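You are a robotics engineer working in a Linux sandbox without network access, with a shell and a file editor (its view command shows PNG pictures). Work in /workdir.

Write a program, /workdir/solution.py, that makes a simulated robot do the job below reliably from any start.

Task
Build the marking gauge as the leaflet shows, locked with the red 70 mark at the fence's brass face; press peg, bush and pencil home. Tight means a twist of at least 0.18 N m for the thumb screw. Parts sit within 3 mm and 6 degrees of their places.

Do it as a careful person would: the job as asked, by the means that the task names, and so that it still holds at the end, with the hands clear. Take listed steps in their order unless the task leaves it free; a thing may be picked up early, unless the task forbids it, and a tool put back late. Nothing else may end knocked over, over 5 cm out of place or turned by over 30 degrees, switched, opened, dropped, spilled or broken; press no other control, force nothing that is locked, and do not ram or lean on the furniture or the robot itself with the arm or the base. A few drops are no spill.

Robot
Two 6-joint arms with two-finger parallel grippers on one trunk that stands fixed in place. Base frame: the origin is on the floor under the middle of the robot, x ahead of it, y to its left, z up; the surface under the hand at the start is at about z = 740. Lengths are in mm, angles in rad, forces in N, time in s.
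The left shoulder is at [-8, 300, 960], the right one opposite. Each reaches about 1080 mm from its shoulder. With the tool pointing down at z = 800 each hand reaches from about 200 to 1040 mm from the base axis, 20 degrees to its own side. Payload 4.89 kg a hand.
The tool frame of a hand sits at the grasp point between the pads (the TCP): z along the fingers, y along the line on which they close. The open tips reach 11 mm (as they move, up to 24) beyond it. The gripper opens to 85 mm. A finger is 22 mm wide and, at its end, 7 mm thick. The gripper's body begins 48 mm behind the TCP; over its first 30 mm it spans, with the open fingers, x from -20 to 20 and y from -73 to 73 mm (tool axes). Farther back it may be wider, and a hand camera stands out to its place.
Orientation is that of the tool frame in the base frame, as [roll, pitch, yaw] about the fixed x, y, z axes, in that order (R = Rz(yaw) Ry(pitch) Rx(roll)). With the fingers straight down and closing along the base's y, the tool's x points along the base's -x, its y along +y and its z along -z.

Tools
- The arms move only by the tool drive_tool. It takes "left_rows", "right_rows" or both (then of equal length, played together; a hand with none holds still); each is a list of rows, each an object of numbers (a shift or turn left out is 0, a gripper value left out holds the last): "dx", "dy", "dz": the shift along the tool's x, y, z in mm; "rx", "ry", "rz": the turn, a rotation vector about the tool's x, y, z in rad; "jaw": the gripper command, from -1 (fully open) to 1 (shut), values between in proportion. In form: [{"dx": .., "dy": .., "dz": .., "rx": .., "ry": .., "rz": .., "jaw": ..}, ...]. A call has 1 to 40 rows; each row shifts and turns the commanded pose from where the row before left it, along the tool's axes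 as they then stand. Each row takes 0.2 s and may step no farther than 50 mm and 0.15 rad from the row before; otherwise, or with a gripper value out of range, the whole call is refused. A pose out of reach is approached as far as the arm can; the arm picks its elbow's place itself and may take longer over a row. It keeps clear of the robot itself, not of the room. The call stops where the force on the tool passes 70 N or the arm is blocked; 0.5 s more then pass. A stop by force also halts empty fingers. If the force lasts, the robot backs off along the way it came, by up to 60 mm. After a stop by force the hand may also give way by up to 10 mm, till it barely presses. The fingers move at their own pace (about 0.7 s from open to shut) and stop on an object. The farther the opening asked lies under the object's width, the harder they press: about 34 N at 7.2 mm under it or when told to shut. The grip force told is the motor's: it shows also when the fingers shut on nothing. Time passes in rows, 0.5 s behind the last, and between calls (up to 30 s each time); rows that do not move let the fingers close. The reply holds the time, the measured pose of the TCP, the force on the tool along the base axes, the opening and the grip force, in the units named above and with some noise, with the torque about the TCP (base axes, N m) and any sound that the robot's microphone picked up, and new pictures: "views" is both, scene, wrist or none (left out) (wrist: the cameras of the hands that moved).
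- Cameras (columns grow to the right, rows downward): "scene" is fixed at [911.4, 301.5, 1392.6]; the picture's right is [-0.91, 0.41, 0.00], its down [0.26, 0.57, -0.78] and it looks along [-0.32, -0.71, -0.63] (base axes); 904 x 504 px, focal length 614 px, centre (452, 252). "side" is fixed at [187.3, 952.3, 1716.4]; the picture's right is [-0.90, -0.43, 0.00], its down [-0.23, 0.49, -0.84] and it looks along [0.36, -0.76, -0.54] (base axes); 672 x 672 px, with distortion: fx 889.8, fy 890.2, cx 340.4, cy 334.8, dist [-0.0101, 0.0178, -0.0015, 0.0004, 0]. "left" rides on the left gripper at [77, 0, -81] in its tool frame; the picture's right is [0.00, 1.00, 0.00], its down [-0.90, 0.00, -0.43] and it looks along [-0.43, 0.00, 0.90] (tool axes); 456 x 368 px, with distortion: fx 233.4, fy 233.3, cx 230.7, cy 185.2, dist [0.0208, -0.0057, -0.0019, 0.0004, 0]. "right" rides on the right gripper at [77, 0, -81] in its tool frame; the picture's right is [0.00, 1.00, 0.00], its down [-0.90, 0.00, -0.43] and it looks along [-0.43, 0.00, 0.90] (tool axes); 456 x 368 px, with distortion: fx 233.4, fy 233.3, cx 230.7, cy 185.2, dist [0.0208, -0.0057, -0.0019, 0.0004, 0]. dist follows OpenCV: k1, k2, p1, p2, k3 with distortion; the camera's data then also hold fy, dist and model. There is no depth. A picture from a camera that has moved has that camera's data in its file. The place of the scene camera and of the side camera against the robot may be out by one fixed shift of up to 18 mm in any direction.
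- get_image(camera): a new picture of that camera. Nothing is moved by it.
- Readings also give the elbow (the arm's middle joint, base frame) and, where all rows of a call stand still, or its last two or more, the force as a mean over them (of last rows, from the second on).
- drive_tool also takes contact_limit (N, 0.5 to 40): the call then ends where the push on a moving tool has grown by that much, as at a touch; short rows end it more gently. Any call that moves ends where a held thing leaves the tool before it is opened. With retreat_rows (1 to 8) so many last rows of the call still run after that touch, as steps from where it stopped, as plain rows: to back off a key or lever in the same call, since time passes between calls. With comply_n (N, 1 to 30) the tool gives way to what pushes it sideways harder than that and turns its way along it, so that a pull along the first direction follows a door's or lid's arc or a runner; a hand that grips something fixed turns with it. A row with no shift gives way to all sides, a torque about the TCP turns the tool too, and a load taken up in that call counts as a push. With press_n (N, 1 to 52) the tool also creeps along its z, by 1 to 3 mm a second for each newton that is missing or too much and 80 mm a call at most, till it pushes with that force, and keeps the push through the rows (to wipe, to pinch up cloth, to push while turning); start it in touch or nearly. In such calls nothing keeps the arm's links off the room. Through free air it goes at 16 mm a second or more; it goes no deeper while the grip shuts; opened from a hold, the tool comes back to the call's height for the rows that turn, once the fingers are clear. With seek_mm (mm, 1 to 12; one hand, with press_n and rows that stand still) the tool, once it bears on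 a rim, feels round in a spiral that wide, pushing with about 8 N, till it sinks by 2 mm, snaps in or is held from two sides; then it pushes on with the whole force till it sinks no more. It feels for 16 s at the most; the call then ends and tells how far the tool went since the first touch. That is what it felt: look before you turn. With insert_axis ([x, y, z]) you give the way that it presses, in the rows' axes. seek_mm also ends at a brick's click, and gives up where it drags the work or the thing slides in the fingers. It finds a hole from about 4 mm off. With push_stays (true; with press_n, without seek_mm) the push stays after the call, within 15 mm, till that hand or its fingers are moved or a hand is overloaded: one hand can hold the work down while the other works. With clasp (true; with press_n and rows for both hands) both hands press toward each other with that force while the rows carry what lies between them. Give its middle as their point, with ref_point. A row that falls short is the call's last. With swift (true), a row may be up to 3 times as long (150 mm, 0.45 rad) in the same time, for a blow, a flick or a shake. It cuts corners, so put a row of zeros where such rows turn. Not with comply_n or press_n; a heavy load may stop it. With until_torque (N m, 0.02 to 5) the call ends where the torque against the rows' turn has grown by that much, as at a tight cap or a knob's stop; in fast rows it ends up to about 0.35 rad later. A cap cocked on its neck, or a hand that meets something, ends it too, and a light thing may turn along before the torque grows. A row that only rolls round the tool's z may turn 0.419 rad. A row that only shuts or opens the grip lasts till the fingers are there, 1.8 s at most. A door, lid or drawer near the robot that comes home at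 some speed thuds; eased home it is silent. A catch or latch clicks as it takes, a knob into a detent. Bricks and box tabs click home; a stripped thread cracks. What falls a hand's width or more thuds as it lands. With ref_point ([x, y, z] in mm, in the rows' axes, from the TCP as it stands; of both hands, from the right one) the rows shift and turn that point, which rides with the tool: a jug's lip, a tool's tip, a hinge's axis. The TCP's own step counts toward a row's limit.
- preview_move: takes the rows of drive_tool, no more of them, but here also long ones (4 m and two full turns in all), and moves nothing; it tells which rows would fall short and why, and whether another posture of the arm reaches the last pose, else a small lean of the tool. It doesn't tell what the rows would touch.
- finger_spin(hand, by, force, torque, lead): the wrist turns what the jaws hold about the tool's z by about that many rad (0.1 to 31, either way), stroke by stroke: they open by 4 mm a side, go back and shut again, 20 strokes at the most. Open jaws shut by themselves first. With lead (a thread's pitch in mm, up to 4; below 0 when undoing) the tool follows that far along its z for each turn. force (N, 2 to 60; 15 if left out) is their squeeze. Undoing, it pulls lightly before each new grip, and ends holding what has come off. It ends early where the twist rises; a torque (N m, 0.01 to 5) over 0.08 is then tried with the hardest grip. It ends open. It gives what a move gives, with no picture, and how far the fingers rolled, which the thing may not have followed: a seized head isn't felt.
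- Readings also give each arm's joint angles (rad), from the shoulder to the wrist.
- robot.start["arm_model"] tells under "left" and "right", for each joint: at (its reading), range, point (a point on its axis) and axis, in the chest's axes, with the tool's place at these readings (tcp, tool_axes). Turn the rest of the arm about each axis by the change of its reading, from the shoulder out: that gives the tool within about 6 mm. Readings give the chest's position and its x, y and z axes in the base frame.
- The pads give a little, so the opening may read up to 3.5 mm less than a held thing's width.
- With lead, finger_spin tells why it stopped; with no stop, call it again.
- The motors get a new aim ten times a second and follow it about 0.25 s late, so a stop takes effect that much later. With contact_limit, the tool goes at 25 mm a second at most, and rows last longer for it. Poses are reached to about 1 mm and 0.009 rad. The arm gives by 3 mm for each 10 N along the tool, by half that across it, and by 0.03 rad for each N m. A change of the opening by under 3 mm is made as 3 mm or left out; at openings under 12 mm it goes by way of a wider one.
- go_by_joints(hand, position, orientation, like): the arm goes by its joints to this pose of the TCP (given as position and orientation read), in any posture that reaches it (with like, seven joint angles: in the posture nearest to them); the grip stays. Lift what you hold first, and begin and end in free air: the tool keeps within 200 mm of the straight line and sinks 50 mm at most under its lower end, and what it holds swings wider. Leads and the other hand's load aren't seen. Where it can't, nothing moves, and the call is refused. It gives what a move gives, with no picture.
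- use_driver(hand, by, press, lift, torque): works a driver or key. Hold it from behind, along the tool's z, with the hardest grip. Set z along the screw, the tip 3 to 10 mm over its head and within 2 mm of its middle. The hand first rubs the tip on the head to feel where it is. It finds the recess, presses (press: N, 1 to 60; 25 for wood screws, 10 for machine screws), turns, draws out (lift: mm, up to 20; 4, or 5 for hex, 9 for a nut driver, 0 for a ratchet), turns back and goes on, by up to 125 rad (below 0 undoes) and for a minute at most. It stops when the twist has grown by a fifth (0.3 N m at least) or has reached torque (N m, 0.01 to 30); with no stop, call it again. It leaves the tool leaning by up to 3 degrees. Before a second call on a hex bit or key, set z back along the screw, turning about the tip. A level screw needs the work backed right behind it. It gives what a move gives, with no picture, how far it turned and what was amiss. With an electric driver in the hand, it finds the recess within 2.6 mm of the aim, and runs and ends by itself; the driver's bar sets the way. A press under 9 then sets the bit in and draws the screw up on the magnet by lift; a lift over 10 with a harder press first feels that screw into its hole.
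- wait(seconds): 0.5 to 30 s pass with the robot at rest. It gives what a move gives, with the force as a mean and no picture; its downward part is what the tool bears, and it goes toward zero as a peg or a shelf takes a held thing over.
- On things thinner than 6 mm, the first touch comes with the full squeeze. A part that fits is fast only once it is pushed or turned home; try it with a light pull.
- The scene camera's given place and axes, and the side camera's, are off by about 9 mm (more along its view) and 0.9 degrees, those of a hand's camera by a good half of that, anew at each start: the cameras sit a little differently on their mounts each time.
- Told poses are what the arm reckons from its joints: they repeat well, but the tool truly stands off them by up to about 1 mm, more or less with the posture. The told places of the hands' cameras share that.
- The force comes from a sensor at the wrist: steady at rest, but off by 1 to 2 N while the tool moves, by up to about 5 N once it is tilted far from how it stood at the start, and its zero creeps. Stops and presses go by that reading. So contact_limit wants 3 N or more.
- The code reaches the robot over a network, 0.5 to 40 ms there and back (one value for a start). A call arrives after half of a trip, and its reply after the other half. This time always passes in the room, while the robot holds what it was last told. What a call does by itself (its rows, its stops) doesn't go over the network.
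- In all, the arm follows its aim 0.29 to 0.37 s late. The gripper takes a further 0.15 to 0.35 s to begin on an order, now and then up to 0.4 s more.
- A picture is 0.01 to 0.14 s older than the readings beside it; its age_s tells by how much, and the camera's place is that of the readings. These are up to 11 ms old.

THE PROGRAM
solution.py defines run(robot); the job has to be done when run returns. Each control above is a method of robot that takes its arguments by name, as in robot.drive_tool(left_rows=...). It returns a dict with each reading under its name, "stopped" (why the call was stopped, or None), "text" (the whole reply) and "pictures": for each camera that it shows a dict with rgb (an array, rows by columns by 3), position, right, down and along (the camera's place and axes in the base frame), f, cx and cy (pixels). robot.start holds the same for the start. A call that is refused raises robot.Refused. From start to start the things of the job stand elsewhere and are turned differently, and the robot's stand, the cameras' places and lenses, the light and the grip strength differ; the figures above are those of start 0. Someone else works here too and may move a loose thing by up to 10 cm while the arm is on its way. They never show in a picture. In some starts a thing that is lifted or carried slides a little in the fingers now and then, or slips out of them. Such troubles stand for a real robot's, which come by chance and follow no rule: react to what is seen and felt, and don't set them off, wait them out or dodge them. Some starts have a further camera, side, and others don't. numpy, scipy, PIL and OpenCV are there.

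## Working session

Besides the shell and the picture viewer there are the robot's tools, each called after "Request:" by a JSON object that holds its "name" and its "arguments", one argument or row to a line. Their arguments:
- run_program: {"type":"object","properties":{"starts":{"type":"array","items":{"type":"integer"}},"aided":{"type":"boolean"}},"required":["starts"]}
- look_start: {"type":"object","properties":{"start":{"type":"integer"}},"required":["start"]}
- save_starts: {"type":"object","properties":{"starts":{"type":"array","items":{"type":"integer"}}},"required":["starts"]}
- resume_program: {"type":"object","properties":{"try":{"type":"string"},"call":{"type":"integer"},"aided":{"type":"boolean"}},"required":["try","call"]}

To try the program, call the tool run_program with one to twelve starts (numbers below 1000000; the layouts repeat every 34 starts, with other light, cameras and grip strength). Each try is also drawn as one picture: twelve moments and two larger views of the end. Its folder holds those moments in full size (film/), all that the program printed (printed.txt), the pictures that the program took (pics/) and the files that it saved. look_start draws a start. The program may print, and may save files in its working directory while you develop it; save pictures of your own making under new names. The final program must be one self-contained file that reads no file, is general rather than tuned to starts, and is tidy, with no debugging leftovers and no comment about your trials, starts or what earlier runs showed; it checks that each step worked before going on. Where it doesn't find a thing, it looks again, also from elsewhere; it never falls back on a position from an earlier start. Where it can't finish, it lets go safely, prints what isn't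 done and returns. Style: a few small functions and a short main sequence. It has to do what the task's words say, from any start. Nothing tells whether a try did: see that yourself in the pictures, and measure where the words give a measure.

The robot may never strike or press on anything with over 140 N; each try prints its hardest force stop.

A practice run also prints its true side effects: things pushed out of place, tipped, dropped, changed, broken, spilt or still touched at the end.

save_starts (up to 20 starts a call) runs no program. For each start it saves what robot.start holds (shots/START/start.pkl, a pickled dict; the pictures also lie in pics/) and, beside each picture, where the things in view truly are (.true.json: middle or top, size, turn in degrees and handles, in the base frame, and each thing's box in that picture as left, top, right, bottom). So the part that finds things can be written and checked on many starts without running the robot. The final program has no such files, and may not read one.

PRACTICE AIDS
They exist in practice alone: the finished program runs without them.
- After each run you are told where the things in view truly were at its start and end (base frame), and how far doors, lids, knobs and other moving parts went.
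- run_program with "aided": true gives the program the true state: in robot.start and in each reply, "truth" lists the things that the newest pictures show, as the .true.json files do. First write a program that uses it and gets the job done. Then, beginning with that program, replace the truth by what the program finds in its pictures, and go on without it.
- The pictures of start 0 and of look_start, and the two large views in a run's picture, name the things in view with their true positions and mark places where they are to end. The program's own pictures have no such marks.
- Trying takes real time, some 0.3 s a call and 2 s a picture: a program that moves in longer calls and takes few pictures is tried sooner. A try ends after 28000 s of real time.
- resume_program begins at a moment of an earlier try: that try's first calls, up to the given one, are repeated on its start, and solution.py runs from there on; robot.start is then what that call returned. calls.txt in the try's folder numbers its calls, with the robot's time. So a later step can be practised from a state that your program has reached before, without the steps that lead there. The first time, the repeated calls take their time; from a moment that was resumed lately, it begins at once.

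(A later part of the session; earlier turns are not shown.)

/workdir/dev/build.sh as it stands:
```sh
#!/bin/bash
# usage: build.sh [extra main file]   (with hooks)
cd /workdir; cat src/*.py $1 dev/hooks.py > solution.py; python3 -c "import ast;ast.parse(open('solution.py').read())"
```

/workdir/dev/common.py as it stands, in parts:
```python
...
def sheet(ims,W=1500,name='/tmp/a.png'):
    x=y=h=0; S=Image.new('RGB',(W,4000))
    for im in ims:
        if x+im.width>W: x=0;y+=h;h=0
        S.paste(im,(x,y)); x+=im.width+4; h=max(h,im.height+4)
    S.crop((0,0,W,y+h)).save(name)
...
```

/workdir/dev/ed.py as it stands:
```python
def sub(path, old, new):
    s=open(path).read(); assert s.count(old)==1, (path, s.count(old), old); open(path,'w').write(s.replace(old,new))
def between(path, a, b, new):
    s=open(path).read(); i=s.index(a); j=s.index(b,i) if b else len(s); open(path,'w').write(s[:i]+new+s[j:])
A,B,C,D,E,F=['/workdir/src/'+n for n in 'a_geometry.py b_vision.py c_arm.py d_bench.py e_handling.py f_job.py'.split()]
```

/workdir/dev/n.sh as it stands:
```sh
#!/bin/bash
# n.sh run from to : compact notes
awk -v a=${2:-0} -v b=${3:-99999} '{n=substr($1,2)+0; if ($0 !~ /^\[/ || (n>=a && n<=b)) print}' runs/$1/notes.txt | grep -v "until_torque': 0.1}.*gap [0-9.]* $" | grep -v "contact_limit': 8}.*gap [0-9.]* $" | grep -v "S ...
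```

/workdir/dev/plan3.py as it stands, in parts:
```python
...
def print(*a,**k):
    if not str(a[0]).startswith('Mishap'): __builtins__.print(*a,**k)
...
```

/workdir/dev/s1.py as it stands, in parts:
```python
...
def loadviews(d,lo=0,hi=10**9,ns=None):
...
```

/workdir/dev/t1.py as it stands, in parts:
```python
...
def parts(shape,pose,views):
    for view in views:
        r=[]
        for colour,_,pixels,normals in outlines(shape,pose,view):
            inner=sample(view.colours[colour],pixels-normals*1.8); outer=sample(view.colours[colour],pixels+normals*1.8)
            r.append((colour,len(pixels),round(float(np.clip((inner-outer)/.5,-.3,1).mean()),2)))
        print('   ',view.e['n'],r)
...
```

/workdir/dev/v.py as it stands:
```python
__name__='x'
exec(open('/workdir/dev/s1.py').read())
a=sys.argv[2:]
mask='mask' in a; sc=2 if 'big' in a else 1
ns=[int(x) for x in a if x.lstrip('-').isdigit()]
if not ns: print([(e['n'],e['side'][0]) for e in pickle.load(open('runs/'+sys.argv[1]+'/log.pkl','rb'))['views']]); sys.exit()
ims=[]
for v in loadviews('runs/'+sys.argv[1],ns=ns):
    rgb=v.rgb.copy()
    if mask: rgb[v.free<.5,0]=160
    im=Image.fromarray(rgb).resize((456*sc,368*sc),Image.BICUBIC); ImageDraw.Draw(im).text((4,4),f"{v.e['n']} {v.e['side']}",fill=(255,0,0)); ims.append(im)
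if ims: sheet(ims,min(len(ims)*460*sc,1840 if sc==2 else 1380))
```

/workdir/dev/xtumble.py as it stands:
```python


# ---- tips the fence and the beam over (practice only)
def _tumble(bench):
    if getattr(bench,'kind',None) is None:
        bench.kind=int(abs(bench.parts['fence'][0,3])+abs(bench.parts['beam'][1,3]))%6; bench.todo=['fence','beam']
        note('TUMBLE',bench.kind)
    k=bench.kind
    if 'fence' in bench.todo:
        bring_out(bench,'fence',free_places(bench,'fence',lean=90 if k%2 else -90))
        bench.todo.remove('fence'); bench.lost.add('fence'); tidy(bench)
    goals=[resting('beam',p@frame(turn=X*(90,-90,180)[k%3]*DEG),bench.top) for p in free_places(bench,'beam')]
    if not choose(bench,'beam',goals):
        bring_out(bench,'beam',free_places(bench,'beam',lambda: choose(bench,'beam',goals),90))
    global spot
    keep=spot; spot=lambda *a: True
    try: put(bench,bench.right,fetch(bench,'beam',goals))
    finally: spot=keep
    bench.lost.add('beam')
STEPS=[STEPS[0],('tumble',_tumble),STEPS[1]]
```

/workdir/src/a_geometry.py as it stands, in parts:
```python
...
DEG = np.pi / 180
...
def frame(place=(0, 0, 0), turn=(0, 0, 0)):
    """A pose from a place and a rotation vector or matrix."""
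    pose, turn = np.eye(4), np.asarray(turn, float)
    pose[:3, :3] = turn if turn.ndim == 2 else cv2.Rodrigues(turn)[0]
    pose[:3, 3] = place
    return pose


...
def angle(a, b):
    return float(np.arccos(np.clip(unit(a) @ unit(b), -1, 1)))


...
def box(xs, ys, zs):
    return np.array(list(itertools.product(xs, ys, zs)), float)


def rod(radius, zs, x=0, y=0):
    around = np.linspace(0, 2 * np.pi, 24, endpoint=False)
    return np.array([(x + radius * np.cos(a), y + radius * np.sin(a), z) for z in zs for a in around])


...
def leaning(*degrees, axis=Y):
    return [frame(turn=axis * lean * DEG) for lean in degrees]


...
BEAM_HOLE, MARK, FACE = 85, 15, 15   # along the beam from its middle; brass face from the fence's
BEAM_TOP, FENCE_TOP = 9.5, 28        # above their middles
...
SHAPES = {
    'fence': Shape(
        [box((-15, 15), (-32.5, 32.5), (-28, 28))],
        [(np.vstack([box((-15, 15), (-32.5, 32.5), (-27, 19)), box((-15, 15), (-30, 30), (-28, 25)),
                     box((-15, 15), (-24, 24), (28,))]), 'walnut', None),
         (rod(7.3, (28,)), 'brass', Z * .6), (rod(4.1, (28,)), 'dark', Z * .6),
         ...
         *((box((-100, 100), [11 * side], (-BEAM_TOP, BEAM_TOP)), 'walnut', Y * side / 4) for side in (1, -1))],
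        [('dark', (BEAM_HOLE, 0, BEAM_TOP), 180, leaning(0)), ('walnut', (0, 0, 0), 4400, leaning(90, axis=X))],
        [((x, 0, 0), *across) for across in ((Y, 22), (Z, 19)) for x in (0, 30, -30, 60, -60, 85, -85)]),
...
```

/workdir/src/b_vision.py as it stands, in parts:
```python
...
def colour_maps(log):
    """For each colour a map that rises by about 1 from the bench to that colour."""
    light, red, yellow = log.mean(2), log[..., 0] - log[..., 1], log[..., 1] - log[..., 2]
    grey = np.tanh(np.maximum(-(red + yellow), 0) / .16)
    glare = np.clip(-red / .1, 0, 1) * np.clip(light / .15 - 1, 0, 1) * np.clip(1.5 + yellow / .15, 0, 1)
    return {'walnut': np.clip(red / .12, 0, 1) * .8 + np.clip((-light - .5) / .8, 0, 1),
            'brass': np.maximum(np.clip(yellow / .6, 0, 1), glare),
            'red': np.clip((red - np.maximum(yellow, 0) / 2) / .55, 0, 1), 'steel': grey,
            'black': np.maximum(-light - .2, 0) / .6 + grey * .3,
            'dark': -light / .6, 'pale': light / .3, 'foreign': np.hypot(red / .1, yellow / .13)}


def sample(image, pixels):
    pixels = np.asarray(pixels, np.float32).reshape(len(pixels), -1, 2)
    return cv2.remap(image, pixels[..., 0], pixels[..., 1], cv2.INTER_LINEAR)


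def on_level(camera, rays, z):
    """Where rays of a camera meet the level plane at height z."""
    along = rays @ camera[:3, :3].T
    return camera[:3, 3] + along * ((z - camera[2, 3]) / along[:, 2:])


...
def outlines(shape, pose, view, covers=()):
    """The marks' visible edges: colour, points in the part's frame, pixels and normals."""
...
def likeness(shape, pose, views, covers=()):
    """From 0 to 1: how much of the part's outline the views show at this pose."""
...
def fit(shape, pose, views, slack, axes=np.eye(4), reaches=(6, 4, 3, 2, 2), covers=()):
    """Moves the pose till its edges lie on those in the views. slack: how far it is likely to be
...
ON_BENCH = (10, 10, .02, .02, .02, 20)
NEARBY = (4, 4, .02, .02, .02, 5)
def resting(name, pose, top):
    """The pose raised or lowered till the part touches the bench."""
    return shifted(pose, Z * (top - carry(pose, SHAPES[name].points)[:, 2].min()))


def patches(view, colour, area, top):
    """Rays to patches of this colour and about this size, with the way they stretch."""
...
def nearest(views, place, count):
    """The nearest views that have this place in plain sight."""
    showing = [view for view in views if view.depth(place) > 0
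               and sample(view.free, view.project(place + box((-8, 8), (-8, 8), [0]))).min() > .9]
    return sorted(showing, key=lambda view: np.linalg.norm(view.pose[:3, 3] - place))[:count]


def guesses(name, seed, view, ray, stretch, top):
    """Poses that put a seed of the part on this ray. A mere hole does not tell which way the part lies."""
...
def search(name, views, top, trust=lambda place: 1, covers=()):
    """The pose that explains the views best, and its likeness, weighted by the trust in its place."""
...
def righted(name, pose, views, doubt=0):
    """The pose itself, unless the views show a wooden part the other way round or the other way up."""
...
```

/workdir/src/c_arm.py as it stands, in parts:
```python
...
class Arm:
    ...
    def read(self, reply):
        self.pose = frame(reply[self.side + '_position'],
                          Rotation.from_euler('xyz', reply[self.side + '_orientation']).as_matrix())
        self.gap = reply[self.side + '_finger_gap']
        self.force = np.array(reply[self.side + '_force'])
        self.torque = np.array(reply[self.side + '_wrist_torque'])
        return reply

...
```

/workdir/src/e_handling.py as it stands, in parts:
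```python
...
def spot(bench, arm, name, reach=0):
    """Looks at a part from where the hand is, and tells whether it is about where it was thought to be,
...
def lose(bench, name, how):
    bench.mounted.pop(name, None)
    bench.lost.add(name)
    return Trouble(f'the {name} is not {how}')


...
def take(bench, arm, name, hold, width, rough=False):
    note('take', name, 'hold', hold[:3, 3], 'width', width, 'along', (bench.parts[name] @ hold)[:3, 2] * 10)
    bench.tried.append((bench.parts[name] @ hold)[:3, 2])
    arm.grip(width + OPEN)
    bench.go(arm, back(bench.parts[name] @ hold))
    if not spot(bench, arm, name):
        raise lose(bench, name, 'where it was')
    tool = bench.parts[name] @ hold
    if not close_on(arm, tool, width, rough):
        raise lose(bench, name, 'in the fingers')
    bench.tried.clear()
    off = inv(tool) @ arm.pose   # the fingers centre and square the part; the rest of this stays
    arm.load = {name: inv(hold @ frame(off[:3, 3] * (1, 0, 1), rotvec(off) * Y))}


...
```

```bash
cd /workdir; export OMP_NUM_THREADS=1; python3 - <<'EOF'
exec(open('dev/ed.py').read())
between(A,"        [(box((-100, 100), (-11, 11), (BEAM_TOP,)), 'pale', Z),","        [('dark', (BEAM_HOLE, 0, BEAM_TOP), 180","""        [mark for side in (1, -1) for mark in (
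            (box((-100, 100), (-11, 11), [BEAM_TOP * side]), 'pale', Z * side),
            (rod(7.5, [BEAM_TOP * side], BEAM_HOLE), 'dark', Z * side),
            (rod(4, [BEAM_TOP * side], -BEAM_HOLE), 'dark', Z * side),
            (box((-100, 100), [11 * side], (-BEAM_TOP, BEAM_TOP)), 'walnut', Y * side / 4),
            (box([100 * side], (-11, 11), (-BEAM_TOP, BEAM_TOP)), 'walnut', X * side / 3))],
""")
EOF
cat > dev/t5.py <<'EOF'
__name__='x'
exec(open('/workdir/dev/s1.py').read())
ims=[]
for run,n,hold in (('045_start140',123,(-7,0,-15.5)),('045_start149',127,(-7,0,-15.5)),('045_start140',135,(-7,0,15.5)),('044_start149',100,(-7,0,-15.5)),('044_start147',81,(-7,0,-15.5)),('044_start140',98,(-14.1,-14.1,0))):
    v,=loadviews('runs/'+run,ns=[n]); tool=v.e['tool']@frame(Z*60); t=v.e['truth']['gauge beam']; h=np.array(hold)
    # the pose from the hold: x is vertical or level
    best=None
    from scipy.spatial.transform import Rotation as Ro
    for G in Ro.create_group('O').as_matrix():
        Rm=Ro.from_rotvec(Z*45*DEG).as_matrix()@G; T=frame(tool[:3,3]-Rm@h,Rm)
        if np.linalg.norm(T[:3,3]-t['centre'])<4 and abs(angle(T[:3,2],Z)/DEG-t['tilt'])<5:
            p=fit(SHAPES['beam'],T,[v],NEARBY,reaches=(8,6,4,3,2,2)); s=likeness(SHAPES['beam'],p,[v])
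            r=[(c,len(px),round(float(np.clip((sample(v.colours[c],px-nn*1.8)-sample(v.colours[c],px+nn*1.8))/.5,-.3,1).mean()),2)) for c,_,px,nn in outlines(SHAPES['beam'],p,v)]
            print(run,n,p[:3,3],t['centre'],round(float(s),2),r)
EOF
python3 dev/t5.py
```

```text
045_start140 123 [ 584.4 -200.1  750.5] [585.0, -200.0, 749.0] 0.79 [('pale', 90, 0.7), ('dark', 17, 1.0), ('dark', 15, 1.0)]
045_start149 127 [ 574.5 -400.4  749.4] [574.0, -400.0, 749.0] 0.91 [('pale', 88, 0.93), ('dark', 16, 1.0), ('dark', 13, 1.0)]
045_start140 135 [ 625.  -200.7  840.3] [625.0, -200.0, 840.0] 0.26 [('pale', 90, -0.25), ('dark', 12, 0.67), ('dark', 18, 1.0), ('walnut', 79, 0.32)]
044_start149 100 [ 575.  -349.4  840.5] [574.0, -349.0, 840.0] 0.37 [('pale', 90, -0.13), ('dark', 12, 0.85), ('dark', 16, 1.0), ('walnut', 67, 0.49)]
044_start147 81 [ 576.1 -350.6  840.2] [576.0, -350.0, 840.0] 0.2 [('pale', 90, -0.29), ('dark', 12, 0.57), ('dark', 16, 1.0), ('walnut', 69, 0.26)]
044_start140 98 [ 625.2 -199.5  840.8] [626.0, -199.0, 840.0] 0.1 [('walnut', 90, 0.11)]
044_start140 98 [ 624.9 -198.4  840.8] [626.0, -199.0, 840.0] 0.29 [('walnut', 72, 0.32)]
```

```bash
cd /workdir; export OMP_NUM_THREADS=1; python3 - <<'EOF'
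exec(open('dev/ed.py').read())
sub(A,"""'walnut', Y * side / 4),
            (box([100 * side], (-11, 11), (-BEAM_TOP, BEAM_TOP)), 'walnut', X * side / 3))],""","""'walnut', Y * side / 4))],""")
EOF
grep "found beam\|TRUE beam\|TROUBLE\|gripped" runs/044_start152/notes.txt | sed -n 22,60p | cut -c1-110; python3 dev/v.py 044_start152 | cut -c1-900
```

```text
[182 t290] found beam [629.6 214.7 749.4] yaw 179.6 tilt 180.0 [0.57]
[182 t290]    TRUE beam [702.0, -271.0, 751.0] 124.0 90 {'foot_top_z': [740.0, 762.0]}
[200 t311] found beam [ 714.7 -289.9  749.4] yaw -55.8 tilt 0.0 [0.59]
[200 t311]    TRUE beam [702.0, -271.0, 751.0] 124.0 90 {'foot_top_z': [740.0, 762.0]}
[203 t328]    TRUE beam [702.0, -271.0, 751.0] 124.0 90 {'foot_top_z': [740.0, 762.0]}
[203 t328] TROUBLE the beam is not where it was
[213 t338] found beam [ 704.2 -274.8  749.4] yaw 124.4 tilt 180.0 [0.56]
[213 t338]    TRUE beam [702.0, -271.0, 751.0] 124.0 90 {'foot_top_z': [740.0, 762.0]}
[231 t356] found beam [ 704.  -274.8  749.4] yaw 124.2 tilt 180.0 [0.61]
[231 t356]    TRUE beam [702.0, -271.0, 751.0] 124.0 90 {'foot_top_z': [740.0, 762.0]}
[249 t377] found beam [ 704.  -274.8  749.4] yaw 124.2 tilt 180.0 [0.61]
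[249 t377]    TRUE beam [702.0, -271.0, 751.0] 124.0 90 {'foot_top_z': [740.0, 762.0]}
[252 t390]    TRUE beam [702.0, -271.0, 751.0] 124.0 90 {'foot_top_z': [740.0, 762.0]}
[259 t398] gripped right 18.7 of 22 [ 1.  -0.7 -0.2]
[267 t420]    TRUE beam [622.0, -197.0, 840.0] -45.0 90 {'foot_top_z': [740.0, 940.0]}
[267 t420] TROUBLE the beam is not where it was
[273 t429] found beam [685.7 281.2 749.4] yaw -127.3 tilt 0.0 [0.54]
[273 t429]    TRUE beam [622.0, -197.0, 840.0] -45.0 90 {'foot_top_z': [740.0, 940.0]}
[289 t448] found beam [685.7 281.2 749.4] yaw -127.3 tilt 0.0 [0.54]
[289 t448]    TRUE beam [622.0, -197.0, 840.0] -45.0 90 {'foot_top_z': [740.0, 940.0]}
[307 t470] found beam [819.  278.8 749.4] yaw -122.8 tilt 0.0 [0.58]
[307 t470]    TRUE beam [622.0, -197.0, 840.0] -45.0 90 {'foot_top_z': [740.0, 940.0]}
[310 t486]    TRUE beam [622.0, -197.0, 840.0] -45.0 90 {'foot_top_z': [740.0, 940.0]}
[310 t486] TROUBLE the beam is not where it was
[312 t488] found beam [786.2 312.4 749.4] yaw -89.8 tilt 0.0 [0.39]
[312 t488]    TRUE beam [622.0, -197.0, 840.0] -45.0 90 {'foot_top_z': [740.0, 940.0]}
[330 t510] found beam [628.4 214.4 749.4] yaw 179.5 tilt 180.0 [0.56]
[330 t510]    TRUE beam [622.0, -197.0, 840.0] -45.0 90 {'foot_top_z': [740.0, 940.0]}
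[348 t531] found beam [634.2 214.3 749.4] yaw 179.9 tilt 180.0 [0.5]
[348 t531]    TRUE beam [698.0, -277.0, 749.0] 120.0 180 {'foot_top_z': [740.0, 759.0]}
[351 t548]    TRUE beam [698.0, -277.0, 749.0] 120.0 180 {'foot_top_z': [740.0, 759.0]}
[351 t548] TROUBLE the beam is not where it was
[353 t549] found beam [786.  314.1 749.4] yaw -89.8 tilt 0.0 [0.39]
[353 t549]    TRUE beam [698.0, -277.0, 749.0] 120.0 180 {'foot_top_z': [740.0, 759.0]}
[371 t571] found beam [ 698.3 -276.7  749.4] yaw 120.2 tilt 0.0 [0.97]
[371 t571]    TRUE beam [698.0, -277.0, 749.0] 120.0 180 {'foot_top_z': [740.0, 759.0]}
[374 t583]    TRUE beam [698.0, -277.0, 749.0] 120.0 180 {'foot_top_z': [740.0, 759.0]}
[379 t589] gripped right 22.0 of 22 [ 1.1 -0.7 -1.1]
[385 t604] TROUBLE no free way for the right arm
[(4, 'r'), (6, 'r'), (8, 'r'), (10, 'r'), (12, 'r'), (14, 'r'), (16, 'r'), (18, 'r'), (20, 'r'), (22, 'r'), (24, 'r'), (26, 'r'), (28, 'r'), (30, 'r'), (32, 'r'), (34, 'r'), (36, 'r'), (38, 'r'), (42, 'l'), (44, 'l'), (46, 'l'), (48, 'l'), (50, 'l'), (52, 'l'), (54, 'l'), (56, 'l'), (60, 'r'), (74, 'r'), (76, 'r'), (78, 'r'), (80, 'r'), (83, 'r'), (94, 'r'), (96, 'r'), (98, 'r'), (100, 'r'), (103, 'r'), (122, 'r'), (124, 'r'), (126, 'r'), (128, 'r'), (130, 'r'), (132, 'r'), (134, 'r'), (136, 'r'), (138, 'r'), (140, 'r'), (142, 'r'), (144, 'r'), (146, 'r'), (148, 'r'), (150, 'r'), (152, 'r'), (154, 'r'), (156, 'r'), (158, 'r'), (160, 'r'), (162, 'r'), (164, 'r'), (166, 'r'), (168, 'r'), (170, 'r'), (172, 'r'), (174, 'r'), (176, 'r'), (178, 'r'), (180, 'r'), (182, 'r'), (184, 'r'), (186, 'r'), (188, 'r'), (190, 'r'), (192, 'r'), (194, 'r'), (196, 'r'), (198, 'r'), (200, 'r'), (203, 'r'), (
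```

```bash
cd /workdir; export OMP_NUM_THREADS=1; cat > dev/t6.py <<'EOF'
__name__='x'
exec(open('/workdir/dev/s1.py').read())
ims=[]
for lo,hi in ((184,200),(207,213),(215,231),(233,249)):
    V=loadviews('runs/044_start152',lo,hi); top=V[0].e['top']
    p,s=search('beam',V,top,lambda q: np.hypot(q[0]-702,q[1]+271)<150)
    q=righted('beam',p,V); print(lo,q[:3,3],q[:3,0],q[:3,2],round(float(s),2))
    for sg in (1,-1):
      for yaw in (124,-56):
        T=resting('beam',frame((702,-271,0),Z*yaw*DEG)@frame(turn=X*90*DEG*sg),top); near=nearest(V,T[:3,3],3); T=fit(SHAPES['beam'],T,near,ON_BENCH)
        print('   ',sg,yaw,round(float(likeness(SHAPES['beam'],T,near)),2),[[(c[0],len(px),round(float(np.clip((sample(v.colours[c],px-nn*1.8)-sample(v.colours[c],px+nn*1.8))/.5,-.3,1).mean()),2)) for c,_,px,nn in outlines(SHAPES['beam'],T,v)] for v in near])
    if lo==207: sheet([Image.fromarray(v.rgb) for v in near],1380)
EOF
python3 dev/t6.py
```

```text
184 [ 716.  -290.5  749.4] [ 0.6 -0.8  0. ] [ 0. -0. -1.] 0.5
    1 124 0.35 [[('w', 90, 0.35), ('p', 90, 0.16), ('d', 12, 0.35), ('d', 12, 0.35)], [('w', 90, 0.58)], []]
    1 -56 0.35 [[('p', 90, 0.16), ('d', 12, 0.3), ('d', 12, 0.35), ('w', 90, 0.35)], [('w', 90, 0.6)], []]
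    -1 124 0.35 [[('p', 90, 0.15), ('d', 12, 0.35), ('d', 12, 0.35), ('w', 90, 0.36)], [('w', 90, 0.58)], []]
    -1 -56 0.35 [[('p', 90, 0.16), ('d', 12, 0.35), ('d', 12, 0.35), ('w', 90, 0.35)], [('w', 90, 0.59)], []]
207 [ 715.2 -289.8  749.4] [ 0.6 -0.8  0. ] [-0. -0. -1.] 0.55
    1 124 0.51 [[('w', 76, 0.64)], [('w', 75, 0.46)], [('w', 90, 0.48)]]
    1 -56 0.51 [[('w', 76, 0.64)], [('w', 75, 0.46)], [('w', 90, 0.48)]]
    -1 124 0.51 [[('w', 76, 0.64)], [('w', 75, 0.46)], [('w', 90, 0.48)]]
    -1 -56 0.51 [[('w', 76, 0.64)], [('w', 75, 0.46)], [('w', 90, 0.48)]]
215 [ 714.4 -289.8  749.4] [ 0.6 -0.8  0. ] [ 0. -0. -1.] 0.55
    1 124 0.26 [[('w', 82, 0.57)], [('w', 81, 0.27)], [('p', 79, -0.17), ('d', 12, 0.71), ('d', 7, 0.22), ('w', 57, 0.24)]]
    1 -56 0.22 [[('w', 83, 0.6)], [('w', 83, 0.33)], [('p', 79, -0.17), ('d', 6, 0.14), ('d', 12, 0.06)]]
    -1 124 0.26 [[('w', 82, 0.58)], [('w', 81, 0.28)], [('p', 79, -0.17), ('d', 12, 0.59), ('d', 7, 0.27), ('w', 58, 0.23)]]
    -1 -56 0.24 [[('w', 83, 0.6)], [('w', 83, 0.33)], [('p', 79, -0.17), ('d', 6, 0.37), ('d', 12, 0.05)]]
233 [ 716.2 -290.5  749.4] [ 0.6 -0.8  0. ] [ 0. -0. -1.] 0.47
    1 124 0.33 [[('w', 90, 0.34), ('p', 90, 0.21), ('d', 12, 0.35), ('d', 12, 0.35)], [('w', 90, 0.55)], [('p', 66, -0.22), ('d', 11, 0.89), ('d', 12, 0.8)]]
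    1 -56 0.33 [[('p', 90, 0.23), ('d', 12, 0.3), ('d', 12, 0.35), ('w', 90, 0.33)], [('w', 90, 0.57)], [('p', 66, -0.22), ('d', 12, 0.64), ('d', 12, 0.97)]]
    -1 124 0.34 [[('p', 90, 0.22), ('d', 12, 0.35), ('d', 12, 0.35), ('w', 90, 0.34)], [('w', 90, 0.56)], [('p', 66, -0.23), ('d', 10, 1.0), ('d', 12, 0.82)]]
    -1 -56 0.33 [[('p', 90, 0.23), ('d', 12, 0.31), ('d', 12, 0.35), ('w', 90, 0.33)], [('w', 90, 0.57)], [('p', 66, -0.22), ('d', 12, 0.66), ('d', 12, 0.97)]]
```

View /tmp/a.png

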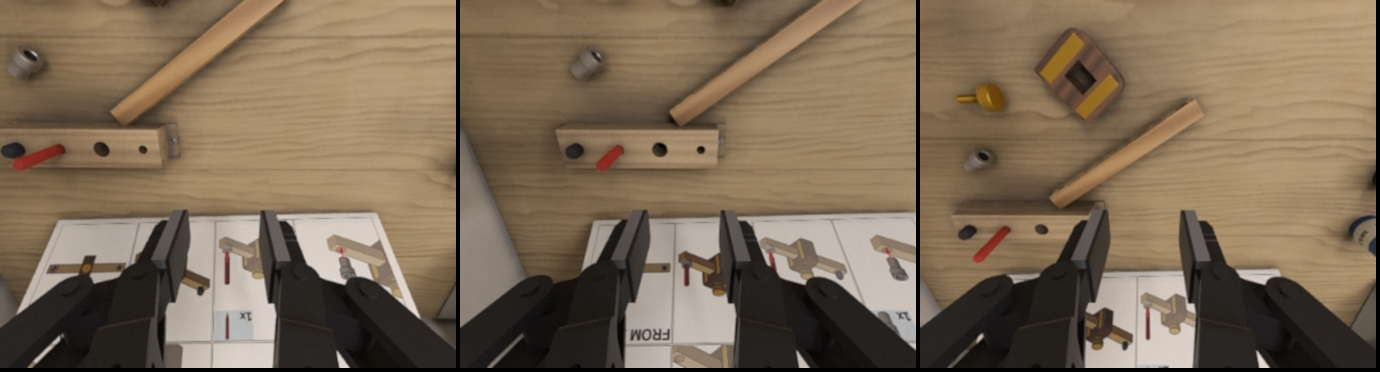

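```bash
cd /workdir; export OMP_NUM_THREADS=1; python3 - <<'EOF'
exec(open('dev/ed.py').read())
sub(A,"'walnut', Y * side / 4))],","'beech', Y * side / 4))],")
sub(B,"'dark': -light / .6, 'pale': light / .3, 'foreign'","'dark': -light / .6, 'pale': light / .3, 'beech': np.clip(red / .06, 0, 1) * light / .3,\n            'foreign'")
sub(E,"""    if not spot(bench, arm, name):
        raise lose(bench, name, 'where it was')
""","""    on_end = name == 'beam' and abs(bench.parts[name][2, 0]) > .7   # the hand has only just stood it so
    if not on_end and not spot(bench, arm, name):
        raise lose(bench, name, 'where it was')
""")
EOF
python3 dev/t6.py | cut -c1-220
```

```text
184 [ 702.  -270.9  750.9] [-0.6  0.8  0. ] [0.8 0.6 0. ] 0.54
    1 124 0.54 [[('b', 90, 0.8), ('p', 90, -0.11), ('d', 12, 0.84), ('d', 12, 0.35)], [('b', 90, 0.97)], []]
    1 -56 0.53 [[('p', 90, -0.12), ('d', 12, 0.34), ('d', 12, 0.74), ('b', 90, 0.8)], [('b', 90, 0.97)], []]
    -1 124 0.55 [[('p', 90, -0.12), ('d', 12, 0.87), ('d', 12, 0.35), ('b', 90, 0.8)], [('b', 90, 0.97)], []]
    -1 -56 0.54 [[('p', 90, -0.12), ('d', 12, 0.39), ('d', 12, 0.72), ('b', 90, 0.8)], [('b', 90, 0.97)], []]
207 [ 715.2 -289.8  749.4] [ 0.6 -0.8  0. ] [-0. -0. -1.] 0.55
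    1 124 0.79 [[('b', 73, 0.9)], [('b', 73, 0.76)], [('b', 90, 0.8)]]
    1 -56 0.79 [[('b', 73, 0.9)], [('b', 73, 0.76)], [('b', 90, 0.8)]]
    -1 124 0.79 [[('b', 73, 0.9)], [('b', 73, 0.76)], [('b', 90, 0.8)]]
    -1 -56 0.79 [[('b', 73, 0.9)], [('b', 73, 0.76)], [('b', 90, 0.8)]]
215 [ 714.4 -289.8  749.4] [ 0.6 -0.8  0. ] [ 0. -0. -1.] 0.55
    1 124 0.55 [[('b', 81, 0.92)], [('b', 81, 0.66)], [('p', 80, -0.07), ('d', 13, 0.85), ('d', 8, 0.4), ('b', 57, 0.69)]]
    1 -56 0.48 [[('b', 81, 0.92)], [('b', 81, 0.66)], [('b', 57, 0.69), ('p', 80, -0.08), ('d', 7, 0.15), ('d', 12, 0.22)]]
    -1 124 0.54 [[('b', 81, 0.92)], [('b', 81, 0.66)], [('p', 80, -0.07), ('d', 13, 0.86), ('d', 8, 0.26), ('b', 57, 0.69)]]
    -1 -56 0.47 [[('b', 81, 0.92)], [('b', 81, 0.66)], [('p', 80, -0.09), ('d', 7, 0.12), ('d', 12, 0.22), ('b', 57, 0.69)]]
233 [ 716.2 -290.5  749.4] [ 0.6 -0.8  0. ] [ 0. -0. -1.] 0.47
    1 124 0.45 [[('b', 90, 0.63), ('p', 90, -0.07), ('d', 12, 0.81), ('d', 12, 0.35)], [('b', 90, 0.96)], [('p', 66, -0.24), ('d', 11, 1.0), ('d', 12, 1.0)]]
    1 -56 0.41 [[('p', 90, -0.07), ('d', 12, 0.32), ('d', 12, 0.56), ('b', 90, 0.63)], [('b', 90, 0.96)], [('p', 66, -0.24), ('d', 12, 0.72), ('d', 12, 0.95)]]
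    -1 124 0.45 [[('p', 90, -0.07), ('d', 12, 0.82), ('d', 12, 0.35), ('b', 90, 0.63)], [('b', 90, 0.96)], [('p', 66, -0.24), ('d', 11, 1.0), ('d', 12, 1.0)]]
    -1 -56 0.42 [[('p', 90, -0.07), ('d', 12, 0.36), ('d', 12, 0.55), ('b', 90, 0.63)], [('b', 90, 0.96)], [('p', 66, -0.24), ('d', 12, 0.78), ('d', 12, 0.95)]]
```

```bash
cd /workdir; export OMP_NUM_THREADS=1; python3 - <<'EOF'
exec(open('dev/ed.py').read())
sub(A,"'pale', Z * side),","'pale', Z * side * .4),")
sub(A,"('walnut', (0, 0, 0), 4400, leaning(90, axis=X))","('beech', (0, 0, 0), 3800, leaning(90, axis=X))")
EOF
python3 dev/t6.py | grep -v "^   "; python3 dev/b1.py beam,fence
```

```text
184 [ 716.  -290.5  749.4] [ 0.6 -0.8  0. ] [ 0. -0. -1.] 0.5
207 [ 715.2 -289.8  749.4] [ 0.6 -0.8  0. ] [-0. -0. -1.] 0.55
215 [ 714.4 -289.8  749.4] [ 0.6 -0.8  0. ] [ 0. -0. -1.] 0.55
233 [ 716.2 -290.5  749.4] [ 0.6 -0.8  0. ] [ 0. -0. -1.] 0.47
   032_start40_72 beam 0.62 err 1.3 [ 546.6 -152.   749.7] yaw 74.8 tilt 0.0 true [546.0, -151.0, 749.0] -105.0 0
beam 95 good 94 median [0.97, 0.89, 0.0] 3.3s
fence 92 good 92 median [0.91, 0.66, 0.0] 1.9s
```

```bash
cd /workdir; export OMP_NUM_THREADS=1; cat > dev/t7.py <<'EOF'
__name__='x'
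exec(open('/workdir/dev/s1.py').read())
V=loadviews('runs/044_start152',207,213); top=V[0].e['top']; seed=SHAPES['beam'].seeds[1]; ims=[]
for v in V:
    ims.append(Image.fromarray((np.clip(v.colours['beech'],0,1)*255*v.free).astype(np.uint8)).convert('RGB'))
    for ray,st in patches(v,seed[0],seed[2],top):
        pl=on_level(v.pose,ray,top+15)[0]
        if np.hypot(pl[0]-702,pl[1]+271)<150: print(v.e['n'],pl,round(st/DEG),v in nearest(V,pl,3),[(round(float(likeness(SHAPES['beam'],p,[v])),2),p[:2,3].round().tolist()) for p in guesses('beam',seed,v,ray,st,top)][::4])
sheet(ims,1380)
EOF
python3 dev/t7.py
```

```text
(no output)
```

View /tmp/a.png

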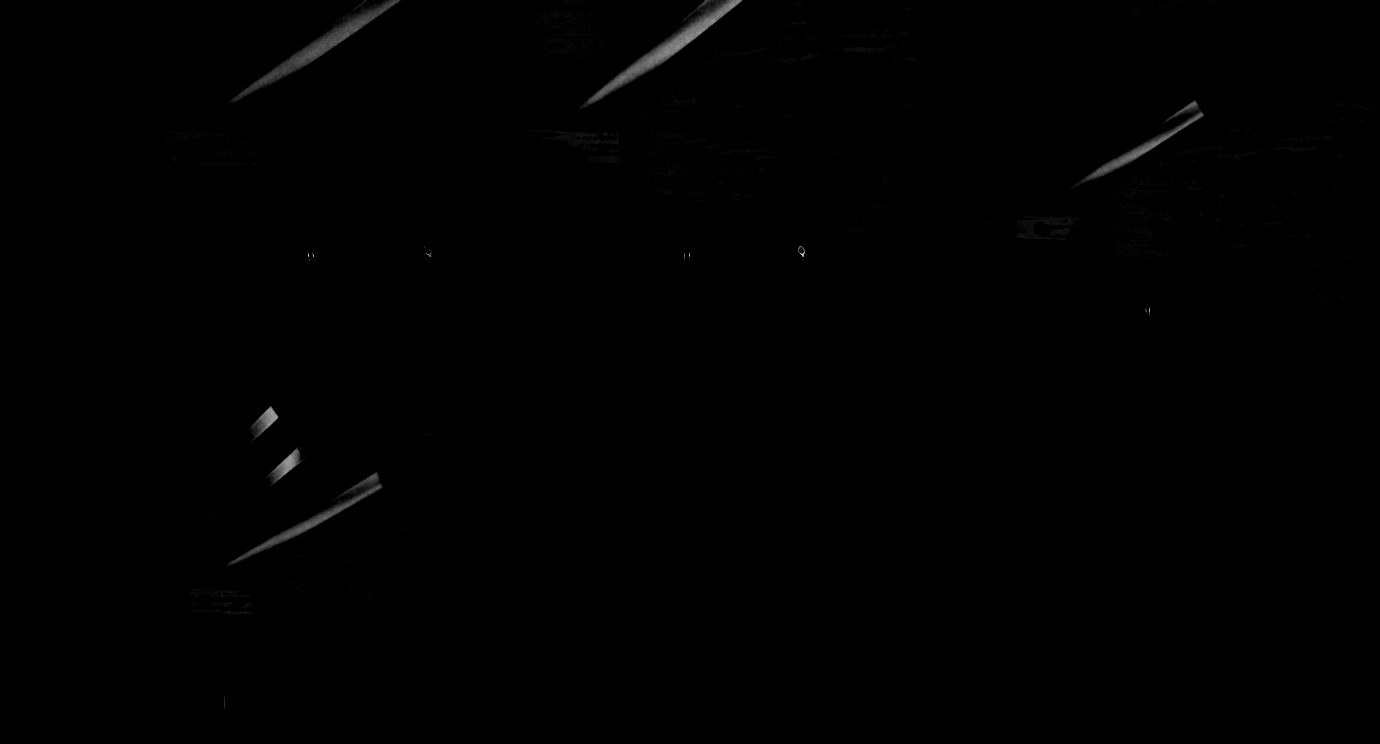

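```bash
cd /workdir; export OMP_NUM_THREADS=1; python3 - <<'EOF'
exec(open('dev/ed.py').read())
sub(A,"('beech', (0, 0, 0), 3800, leaning(90, axis=X))","('walnut', (0, 0, 0), 4400, leaning(90, axis=X))")
EOF
sed -i "s/v.colours\['beech'\]/v.colours['walnut']/" dev/t7.py; python3 dev/t7.py;  python3 dev/t6.py | grep -v "^   "
```

```text
209 [ 740.4 -320.2  754.9] 121 True [(0.56, [741.0, -329.0]), (0.56, [741.0, -329.0])]
211 [ 617.7 -306.5  754.9] -141 True [(0.09, [618.0, -308.0]), (0.09, [618.0, -308.0])]
211 [ 749.6 -326.7  754.9] 124 False [(0.37, [751.0, -340.0]), (0.4, [748.0, -337.0])]
213 [ 628.  -313.5  754.9] 108 True [(0.03, [624.0, -292.0]), (0.03, [624.0, -292.0])]
213 [ 750.6 -329.   754.9] 120 True [(0.41, [744.0, -330.0]), (0.36, [745.0, -331.0])]
184 [ 701.9 -270.9  750.9] [-0.6  0.8  0. ] [ 0.8  0.6 -0. ] 0.78
207 [ 740.7 -328.6  750.9] [-0.6  0.8 -0. ] [0.8 0.6 0. ] 0.47
215 [ 702.1 -270.9  750.9] [-0.6  0.8 -0. ] [0.8 0.6 0. ] 0.72
233 [ 702.  -271.1  750.9] [-0.6  0.8 -0. ] [ 0.8  0.6 -0. ] 0.57
```

View /tmp/a.png

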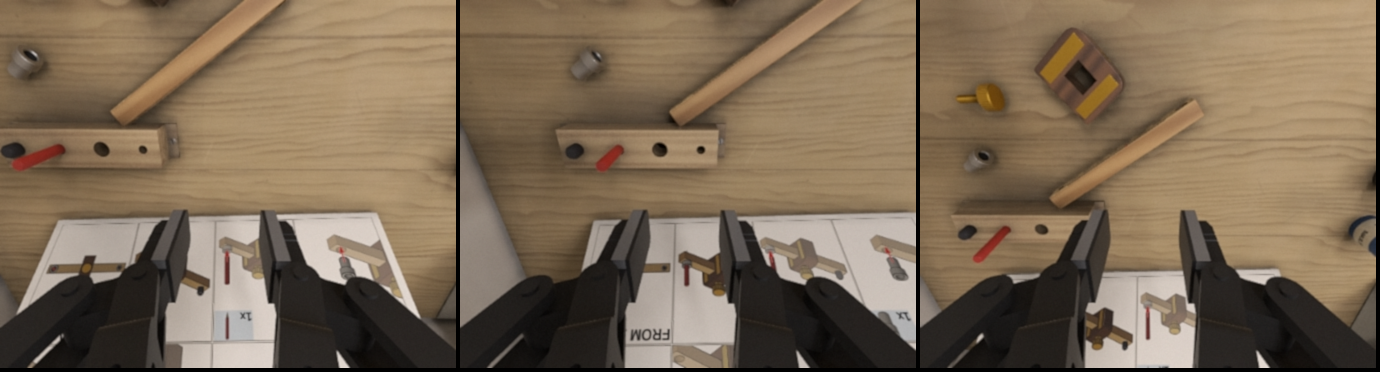

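```bash
cd /workdir; python3 - <<'EOF'
s=open('dev/xtumble.py').read()
s=s.replace("bench.kind=int(abs(bench.parts['fence'][0,3])+abs(bench.parts['beam'][1,3]))%6","x=bench.parts['beam'][0,3]; bench.kind=1 if x<600 else 0 if x<660 else 5")
open('dev/xtumble.py','w').write(s)
EOF
dev/build.sh dev/xtumble.py
```

```text
(no output)
```

Request:
{"name": "run_program", "arguments": {
  "starts": [140,149,147],
  "aided": true
}}

```text
start 140: the program ran to its end; ended at 525 s after 300 calls; force stops 0; side effects: none; picture: runs/046_start140/film.png
truly, at the start (base frame, mm): gauge fence middle [697.0, -151.0, 768.0], turned 100.0 degrees; gauge beam middle [630.0, -421.0, 749.0], turned -30.0 degrees; thumb screw middle [747.0, -243.0, 753.0], turned -28.0 degrees; stop peg middle [785.0, -503.0, 775.0], turned -90.0 degrees; pencil bush middle [844.0, -250.0, 750.0], turned -80.0 degrees; pencil stub middle [784.0, -461.0, 786.0], turned -90.0 degrees; yellow nail tin middle [650.0, 80.0, 769.0], turned -130.0 degrees; handle knob middle [580.0, 40.0, 751.0], turned -90.0 degrees; orange nail tin middle [650.0, 2.0, 769.0], turned -113.0 degrees; white nail tin middle [728.0, 80.0, 769.0], turned -96.0 degrees; black nail tin middle [728.0, 2.0, 769.0], turned -79.0 degrees; tote floor middle [660.0, 270.0, 747.0], turned -90.0 degrees; red nail tin middle [806.0, 80.0, 769.0], turned -62.0 degrees; blue nail tin middle [806.0, 2.0, 769.0], turned -45.0 degrees; long divider middle [785.0, 240.0, 764.0], turned -90.0 degrees; tote side middle [825.0, 240.0, 764.0], turned -90.0 degrees
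truly, at the end (base frame, mm): gauge fence middle [451.0, -230.0, 768.0], turned 90.0 degrees; gauge beam middle [451.0, -230.0, 767.0], turned 90.0 degrees; thumb screw middle [747.0, -243.0, 753.0], turned -28.0 degrees; stop peg middle [785.0, -503.0, 775.0], turned -90.0 degrees; pencil bush middle [844.0, -250.0, 750.0], turned -80.0 degrees; pencil stub middle [784.0, -461.0, 786.0], turned -90.0 degrees; handle knob middle [580.0, 40.0, 751.0], turned -90.0 degrees; orange nail tin middle [650.0, 2.0, 769.0], turned -113.0 degrees; yellow nail tin middle [650.0, 80.0, 769.0], turned -130.0 degrees; black nail tin middle [728.0, 2.0, 769.0], turned -79.0 degrees; white nail tin middle [728.0, 80.0, 769.0], turned -96.0 degrees; blue nail tin middle [806.0, 2.0, 769.0], turned -45.0 degrees; red nail tin middle [806.0, 80.0, 769.0], turned -62.0 degrees; tote floor middle [660.0, 270.0, 747.0], turned -90.0 degrees
Mishap: the beam is not found where it can be gripped.
Mishap: the beam stands the other way round.

start 149: the program ran to its end; ended at 380 s after 204 calls; force stops 0; side effects: none; picture: runs/046_start149/film.png
truly, at the start (base frame, mm): gauge fence middle [683.0, -345.0, 768.0], turned -41.0 degrees; gauge beam middle [694.0, -186.0, 749.0], turned -100.0 degrees; thumb screw middle [799.0, -417.0, 753.0], turned -60.0 degrees; stop peg middle [735.0, -503.0, 775.0], turned -90.0 degrees; pencil bush middle [816.0, -270.0, 750.0], turned -63.0 degrees; pencil stub middle [734.0, -460.0, 786.0], turned -90.0 degrees; orange nail tin middle [600.0, 2.0, 769.0], turned -113.0 degrees; yellow nail tin middle [600.0, 80.0, 769.0], turned -130.0 degrees; handle knob middle [530.0, 40.0, 751.0], turned -90.0 degrees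; black nail tin middle [678.0, 2.0, 769.0], turned -79.0 degrees; white nail tin middle [678.0, 80.0, 769.0], turned -96.0 degrees; blue nail tin middle [756.0, 2.0, 769.0], turned -45.0 degrees; red nail tin middle [756.0, 80.0, 769.0], turned -62.0 degrees; tote floor middle [610.0, 270.0, 747.0], turned -90.0 degrees; long divider middle [735.0, 240.0, 764.0], turned -90.0 degrees; tote side middle [775.0, 240.0, 764.0], turned -90.0 degrees
truly, at the end (base frame, mm): gauge fence middle [404.0, -229.0, 768.0], turned 90.0 degrees; gauge beam middle [403.0, -229.0, 767.0], turned 90.0 degrees; thumb screw middle [799.0, -417.0, 753.0], turned -60.0 degrees; stop peg middle [735.0, -503.0, 775.0], turned -90.0 degrees; pencil bush middle [818.0, -269.0, 750.0], turned -12.0 degrees; pencil stub middle [734.0, -460.0, 786.0], turned -90.0 degrees; handle knob middle [530.0, 40.0, 751.0], turned -90.0 degrees; orange nail tin middle [600.0, 2.0, 769.0], turned -113.0 degrees; yellow nail tin middle [600.0, 80.0, 769.0], turned -130.0 degrees; black nail tin middle [678.0, 2.0, 769.0], turned -79.0 degrees; blue nail tin middle [756.0, 2.0, 769.0], turned -45.0 degrees; tote floor middle [610.0, 270.0, 747.0], turned -90.0 degrees

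start 147: the program ran to its end; ended at 412 s after 266 calls; force stops 0; side effects: none; picture: runs/046_start147/film.png
truly, at the start (base frame, mm): gauge fence middle [613.0, -558.0, 768.0], turned 137.0 degrees; gauge beam middle [566.0, -407.0, 749.0], turned 140.0 degrees; thumb screw middle [635.0, -283.0, 753.0], turned 66.0 degrees; stop peg middle [735.0, -603.0, 775.0], turned -90.0 degrees; pencil bush middle [775.0, -433.0, 750.0], turned -115.0 degrees; pencil stub middle [734.0, -560.0, 786.0], turned -90.0 degrees; orange nail tin middle [600.0, -98.0, 769.0], turned -113.0 degrees; yellow nail tin middle [600.0, -20.0, 769.0], turned -130.0 degrees; handle knob middle [530.0, -60.0, 751.0], turned -90.0 degrees; black nail tin middle [678.0, -98.0, 769.0], turned -79.0 degrees; white nail tin middle [678.0, -20.0, 769.0], turned -96.0 degrees; blue nail tin middle [756.0, -98.0, 769.0], turned -45.0 degrees; red nail tin middle [756.0, -20.0, 769.0], turned -62.0 degrees; tote floor middle [610.0, 170.0, 747.0], turned -90.0 degrees; long divider middle [735.0, 140.0, 764.0], turned -90.0 degrees; tote side middle [775.0, 140.0, 764.0], turned -90.0 degrees
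truly, at the end (base frame, mm): gauge fence middle [402.0, -231.0, 768.0], turned 88.0 degrees; gauge beam middle [402.0, -230.0, 767.0], turned 88.0 degrees; thumb screw middle [635.0, -283.0, 753.0], turned 66.0 degrees; stop peg middle [735.0, -603.0, 775.0], turned -90.0 degrees; pencil bush middle [775.0, -433.0, 750.0], turned -115.0 degrees; pencil stub middle [734.0, -560.0, 786.0], turned -90.0 degrees; handle knob middle [530.0, -60.0, 751.0], turned -90.0 degrees; orange nail tin middle [600.0, -98.0, 769.0], turned -113.0 degrees; yellow nail tin middle [600.0, -20.0, 769.0], turned -130.0 degrees; black nail tin middle [678.0, -98.0, 769.0], turned -79.0 degrees; white nail tin middle [678.0, -20.0, 769.0], turned -96.0 degrees; tote floor middle [610.0, 170.0, 747.0], turned -90.0 degrees; blue nail tin middle [756.0, -98.0, 769.0], turned -45.0 degrees; red nail tin middle [756.0, -20.0, 769.0], turned -62.0 degrees; tote side middle [775.0, 140.0, 764.0], turned -90.0 degrees
Mishap: the beam is not where it was.
```

```bash
cd /workdir; for s in 140 149 147; do echo == $s; W=120 dev/n.sh 046_start$s 95 | grep "STEP\|found beam\|TRUE beam\|TROUBLE" | uniq | cut -c1-90 | tail -16; done
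```

```text
== 140
[125] found beam [850.7 14.3 749.8] yaw -145.8 tilt 0 [0.69]
[125] TRUE beam [584, -400, 751] -45 90
[143] found beam [ 610.1 -426. 751.3] yaw 135 tilt 90 [0.62]
[143] TRUE beam [584, -400, 751] -45 90
[161] found beam [ 619.2 -434.9 751.3] yaw 135.1 tilt 90 [0.6]
[161] TRUE beam [584, -400, 751] -45 90
[161] TROUBLE the beam is not found where it can be gripped
[170] found beam [ 584.2 -400.2 751.3] yaw 134.8 tilt 90 [0.82]
[170] TRUE beam [584, -400, 751] -45 90
[173] TRUE beam [584, -400, 751] -45 90
[225] TRUE beam [454, -90, 749] 90 180
[225] TROUBLE the beam stands the other way round
[241] TRUE beam [454, -90, 749] 90 180
[272] TRUE beam [452, -92, 749] 90 0
[281] TRUE beam [453, -108, 767] 90 0
[290] TRUE beam [452, -230, 768] 90 0
== 149
[111] STEP beam through the fence
[120] found beam [ 575.5 -401.1 750.3] yaw -45.1 tilt 0 [0.95]
[120] TRUE beam [575, -401, 749] -45 180
[123] TRUE beam [575, -401, 749] -45 180
[176] TRUE beam [406, -89, 749] 90 0
[185] TRUE beam [404, -107, 768] 90 0
[194] TRUE beam [404, -228, 768] 90 0
== 147
[105] found beam [ 575.1 -249.6 751.2] yaw -135.6 tilt 90 [0.67]
[105] TRUE beam [575, -250, 751] 44 90
[123] found beam [ 575.1 -249.6 751.2] yaw -135.6 tilt 90 [0.67]
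[123] TRUE beam [575, -250, 751] 44 90
[126] TRUE beam [575, -250, 751] 44 90
[126] TROUBLE the beam is not where it was
[136] found beam [ 575.9 -249.2 751.2] yaw -135.6 tilt 90 [0.57]
[136] TRUE beam [575, -250, 751] 44 90
[154] found beam [ 575.9 -249.2 751.2] yaw -135.6 tilt 90 [0.57]
[154] TRUE beam [575, -250, 751] 44 90
[172] found beam [ 576.2 -249.2 751.2] yaw -135.4 tilt 90 [0.56]
[172] TRUE beam [575, -250, 751] 44 90
[175] TRUE beam [575, -250, 751] 44 90
[234] TRUE beam [404, -90, 749] 90 0
[247] TRUE beam [408, -107, 768] 88 0
[256] TRUE beam [403, -229, 768] 88 1
```

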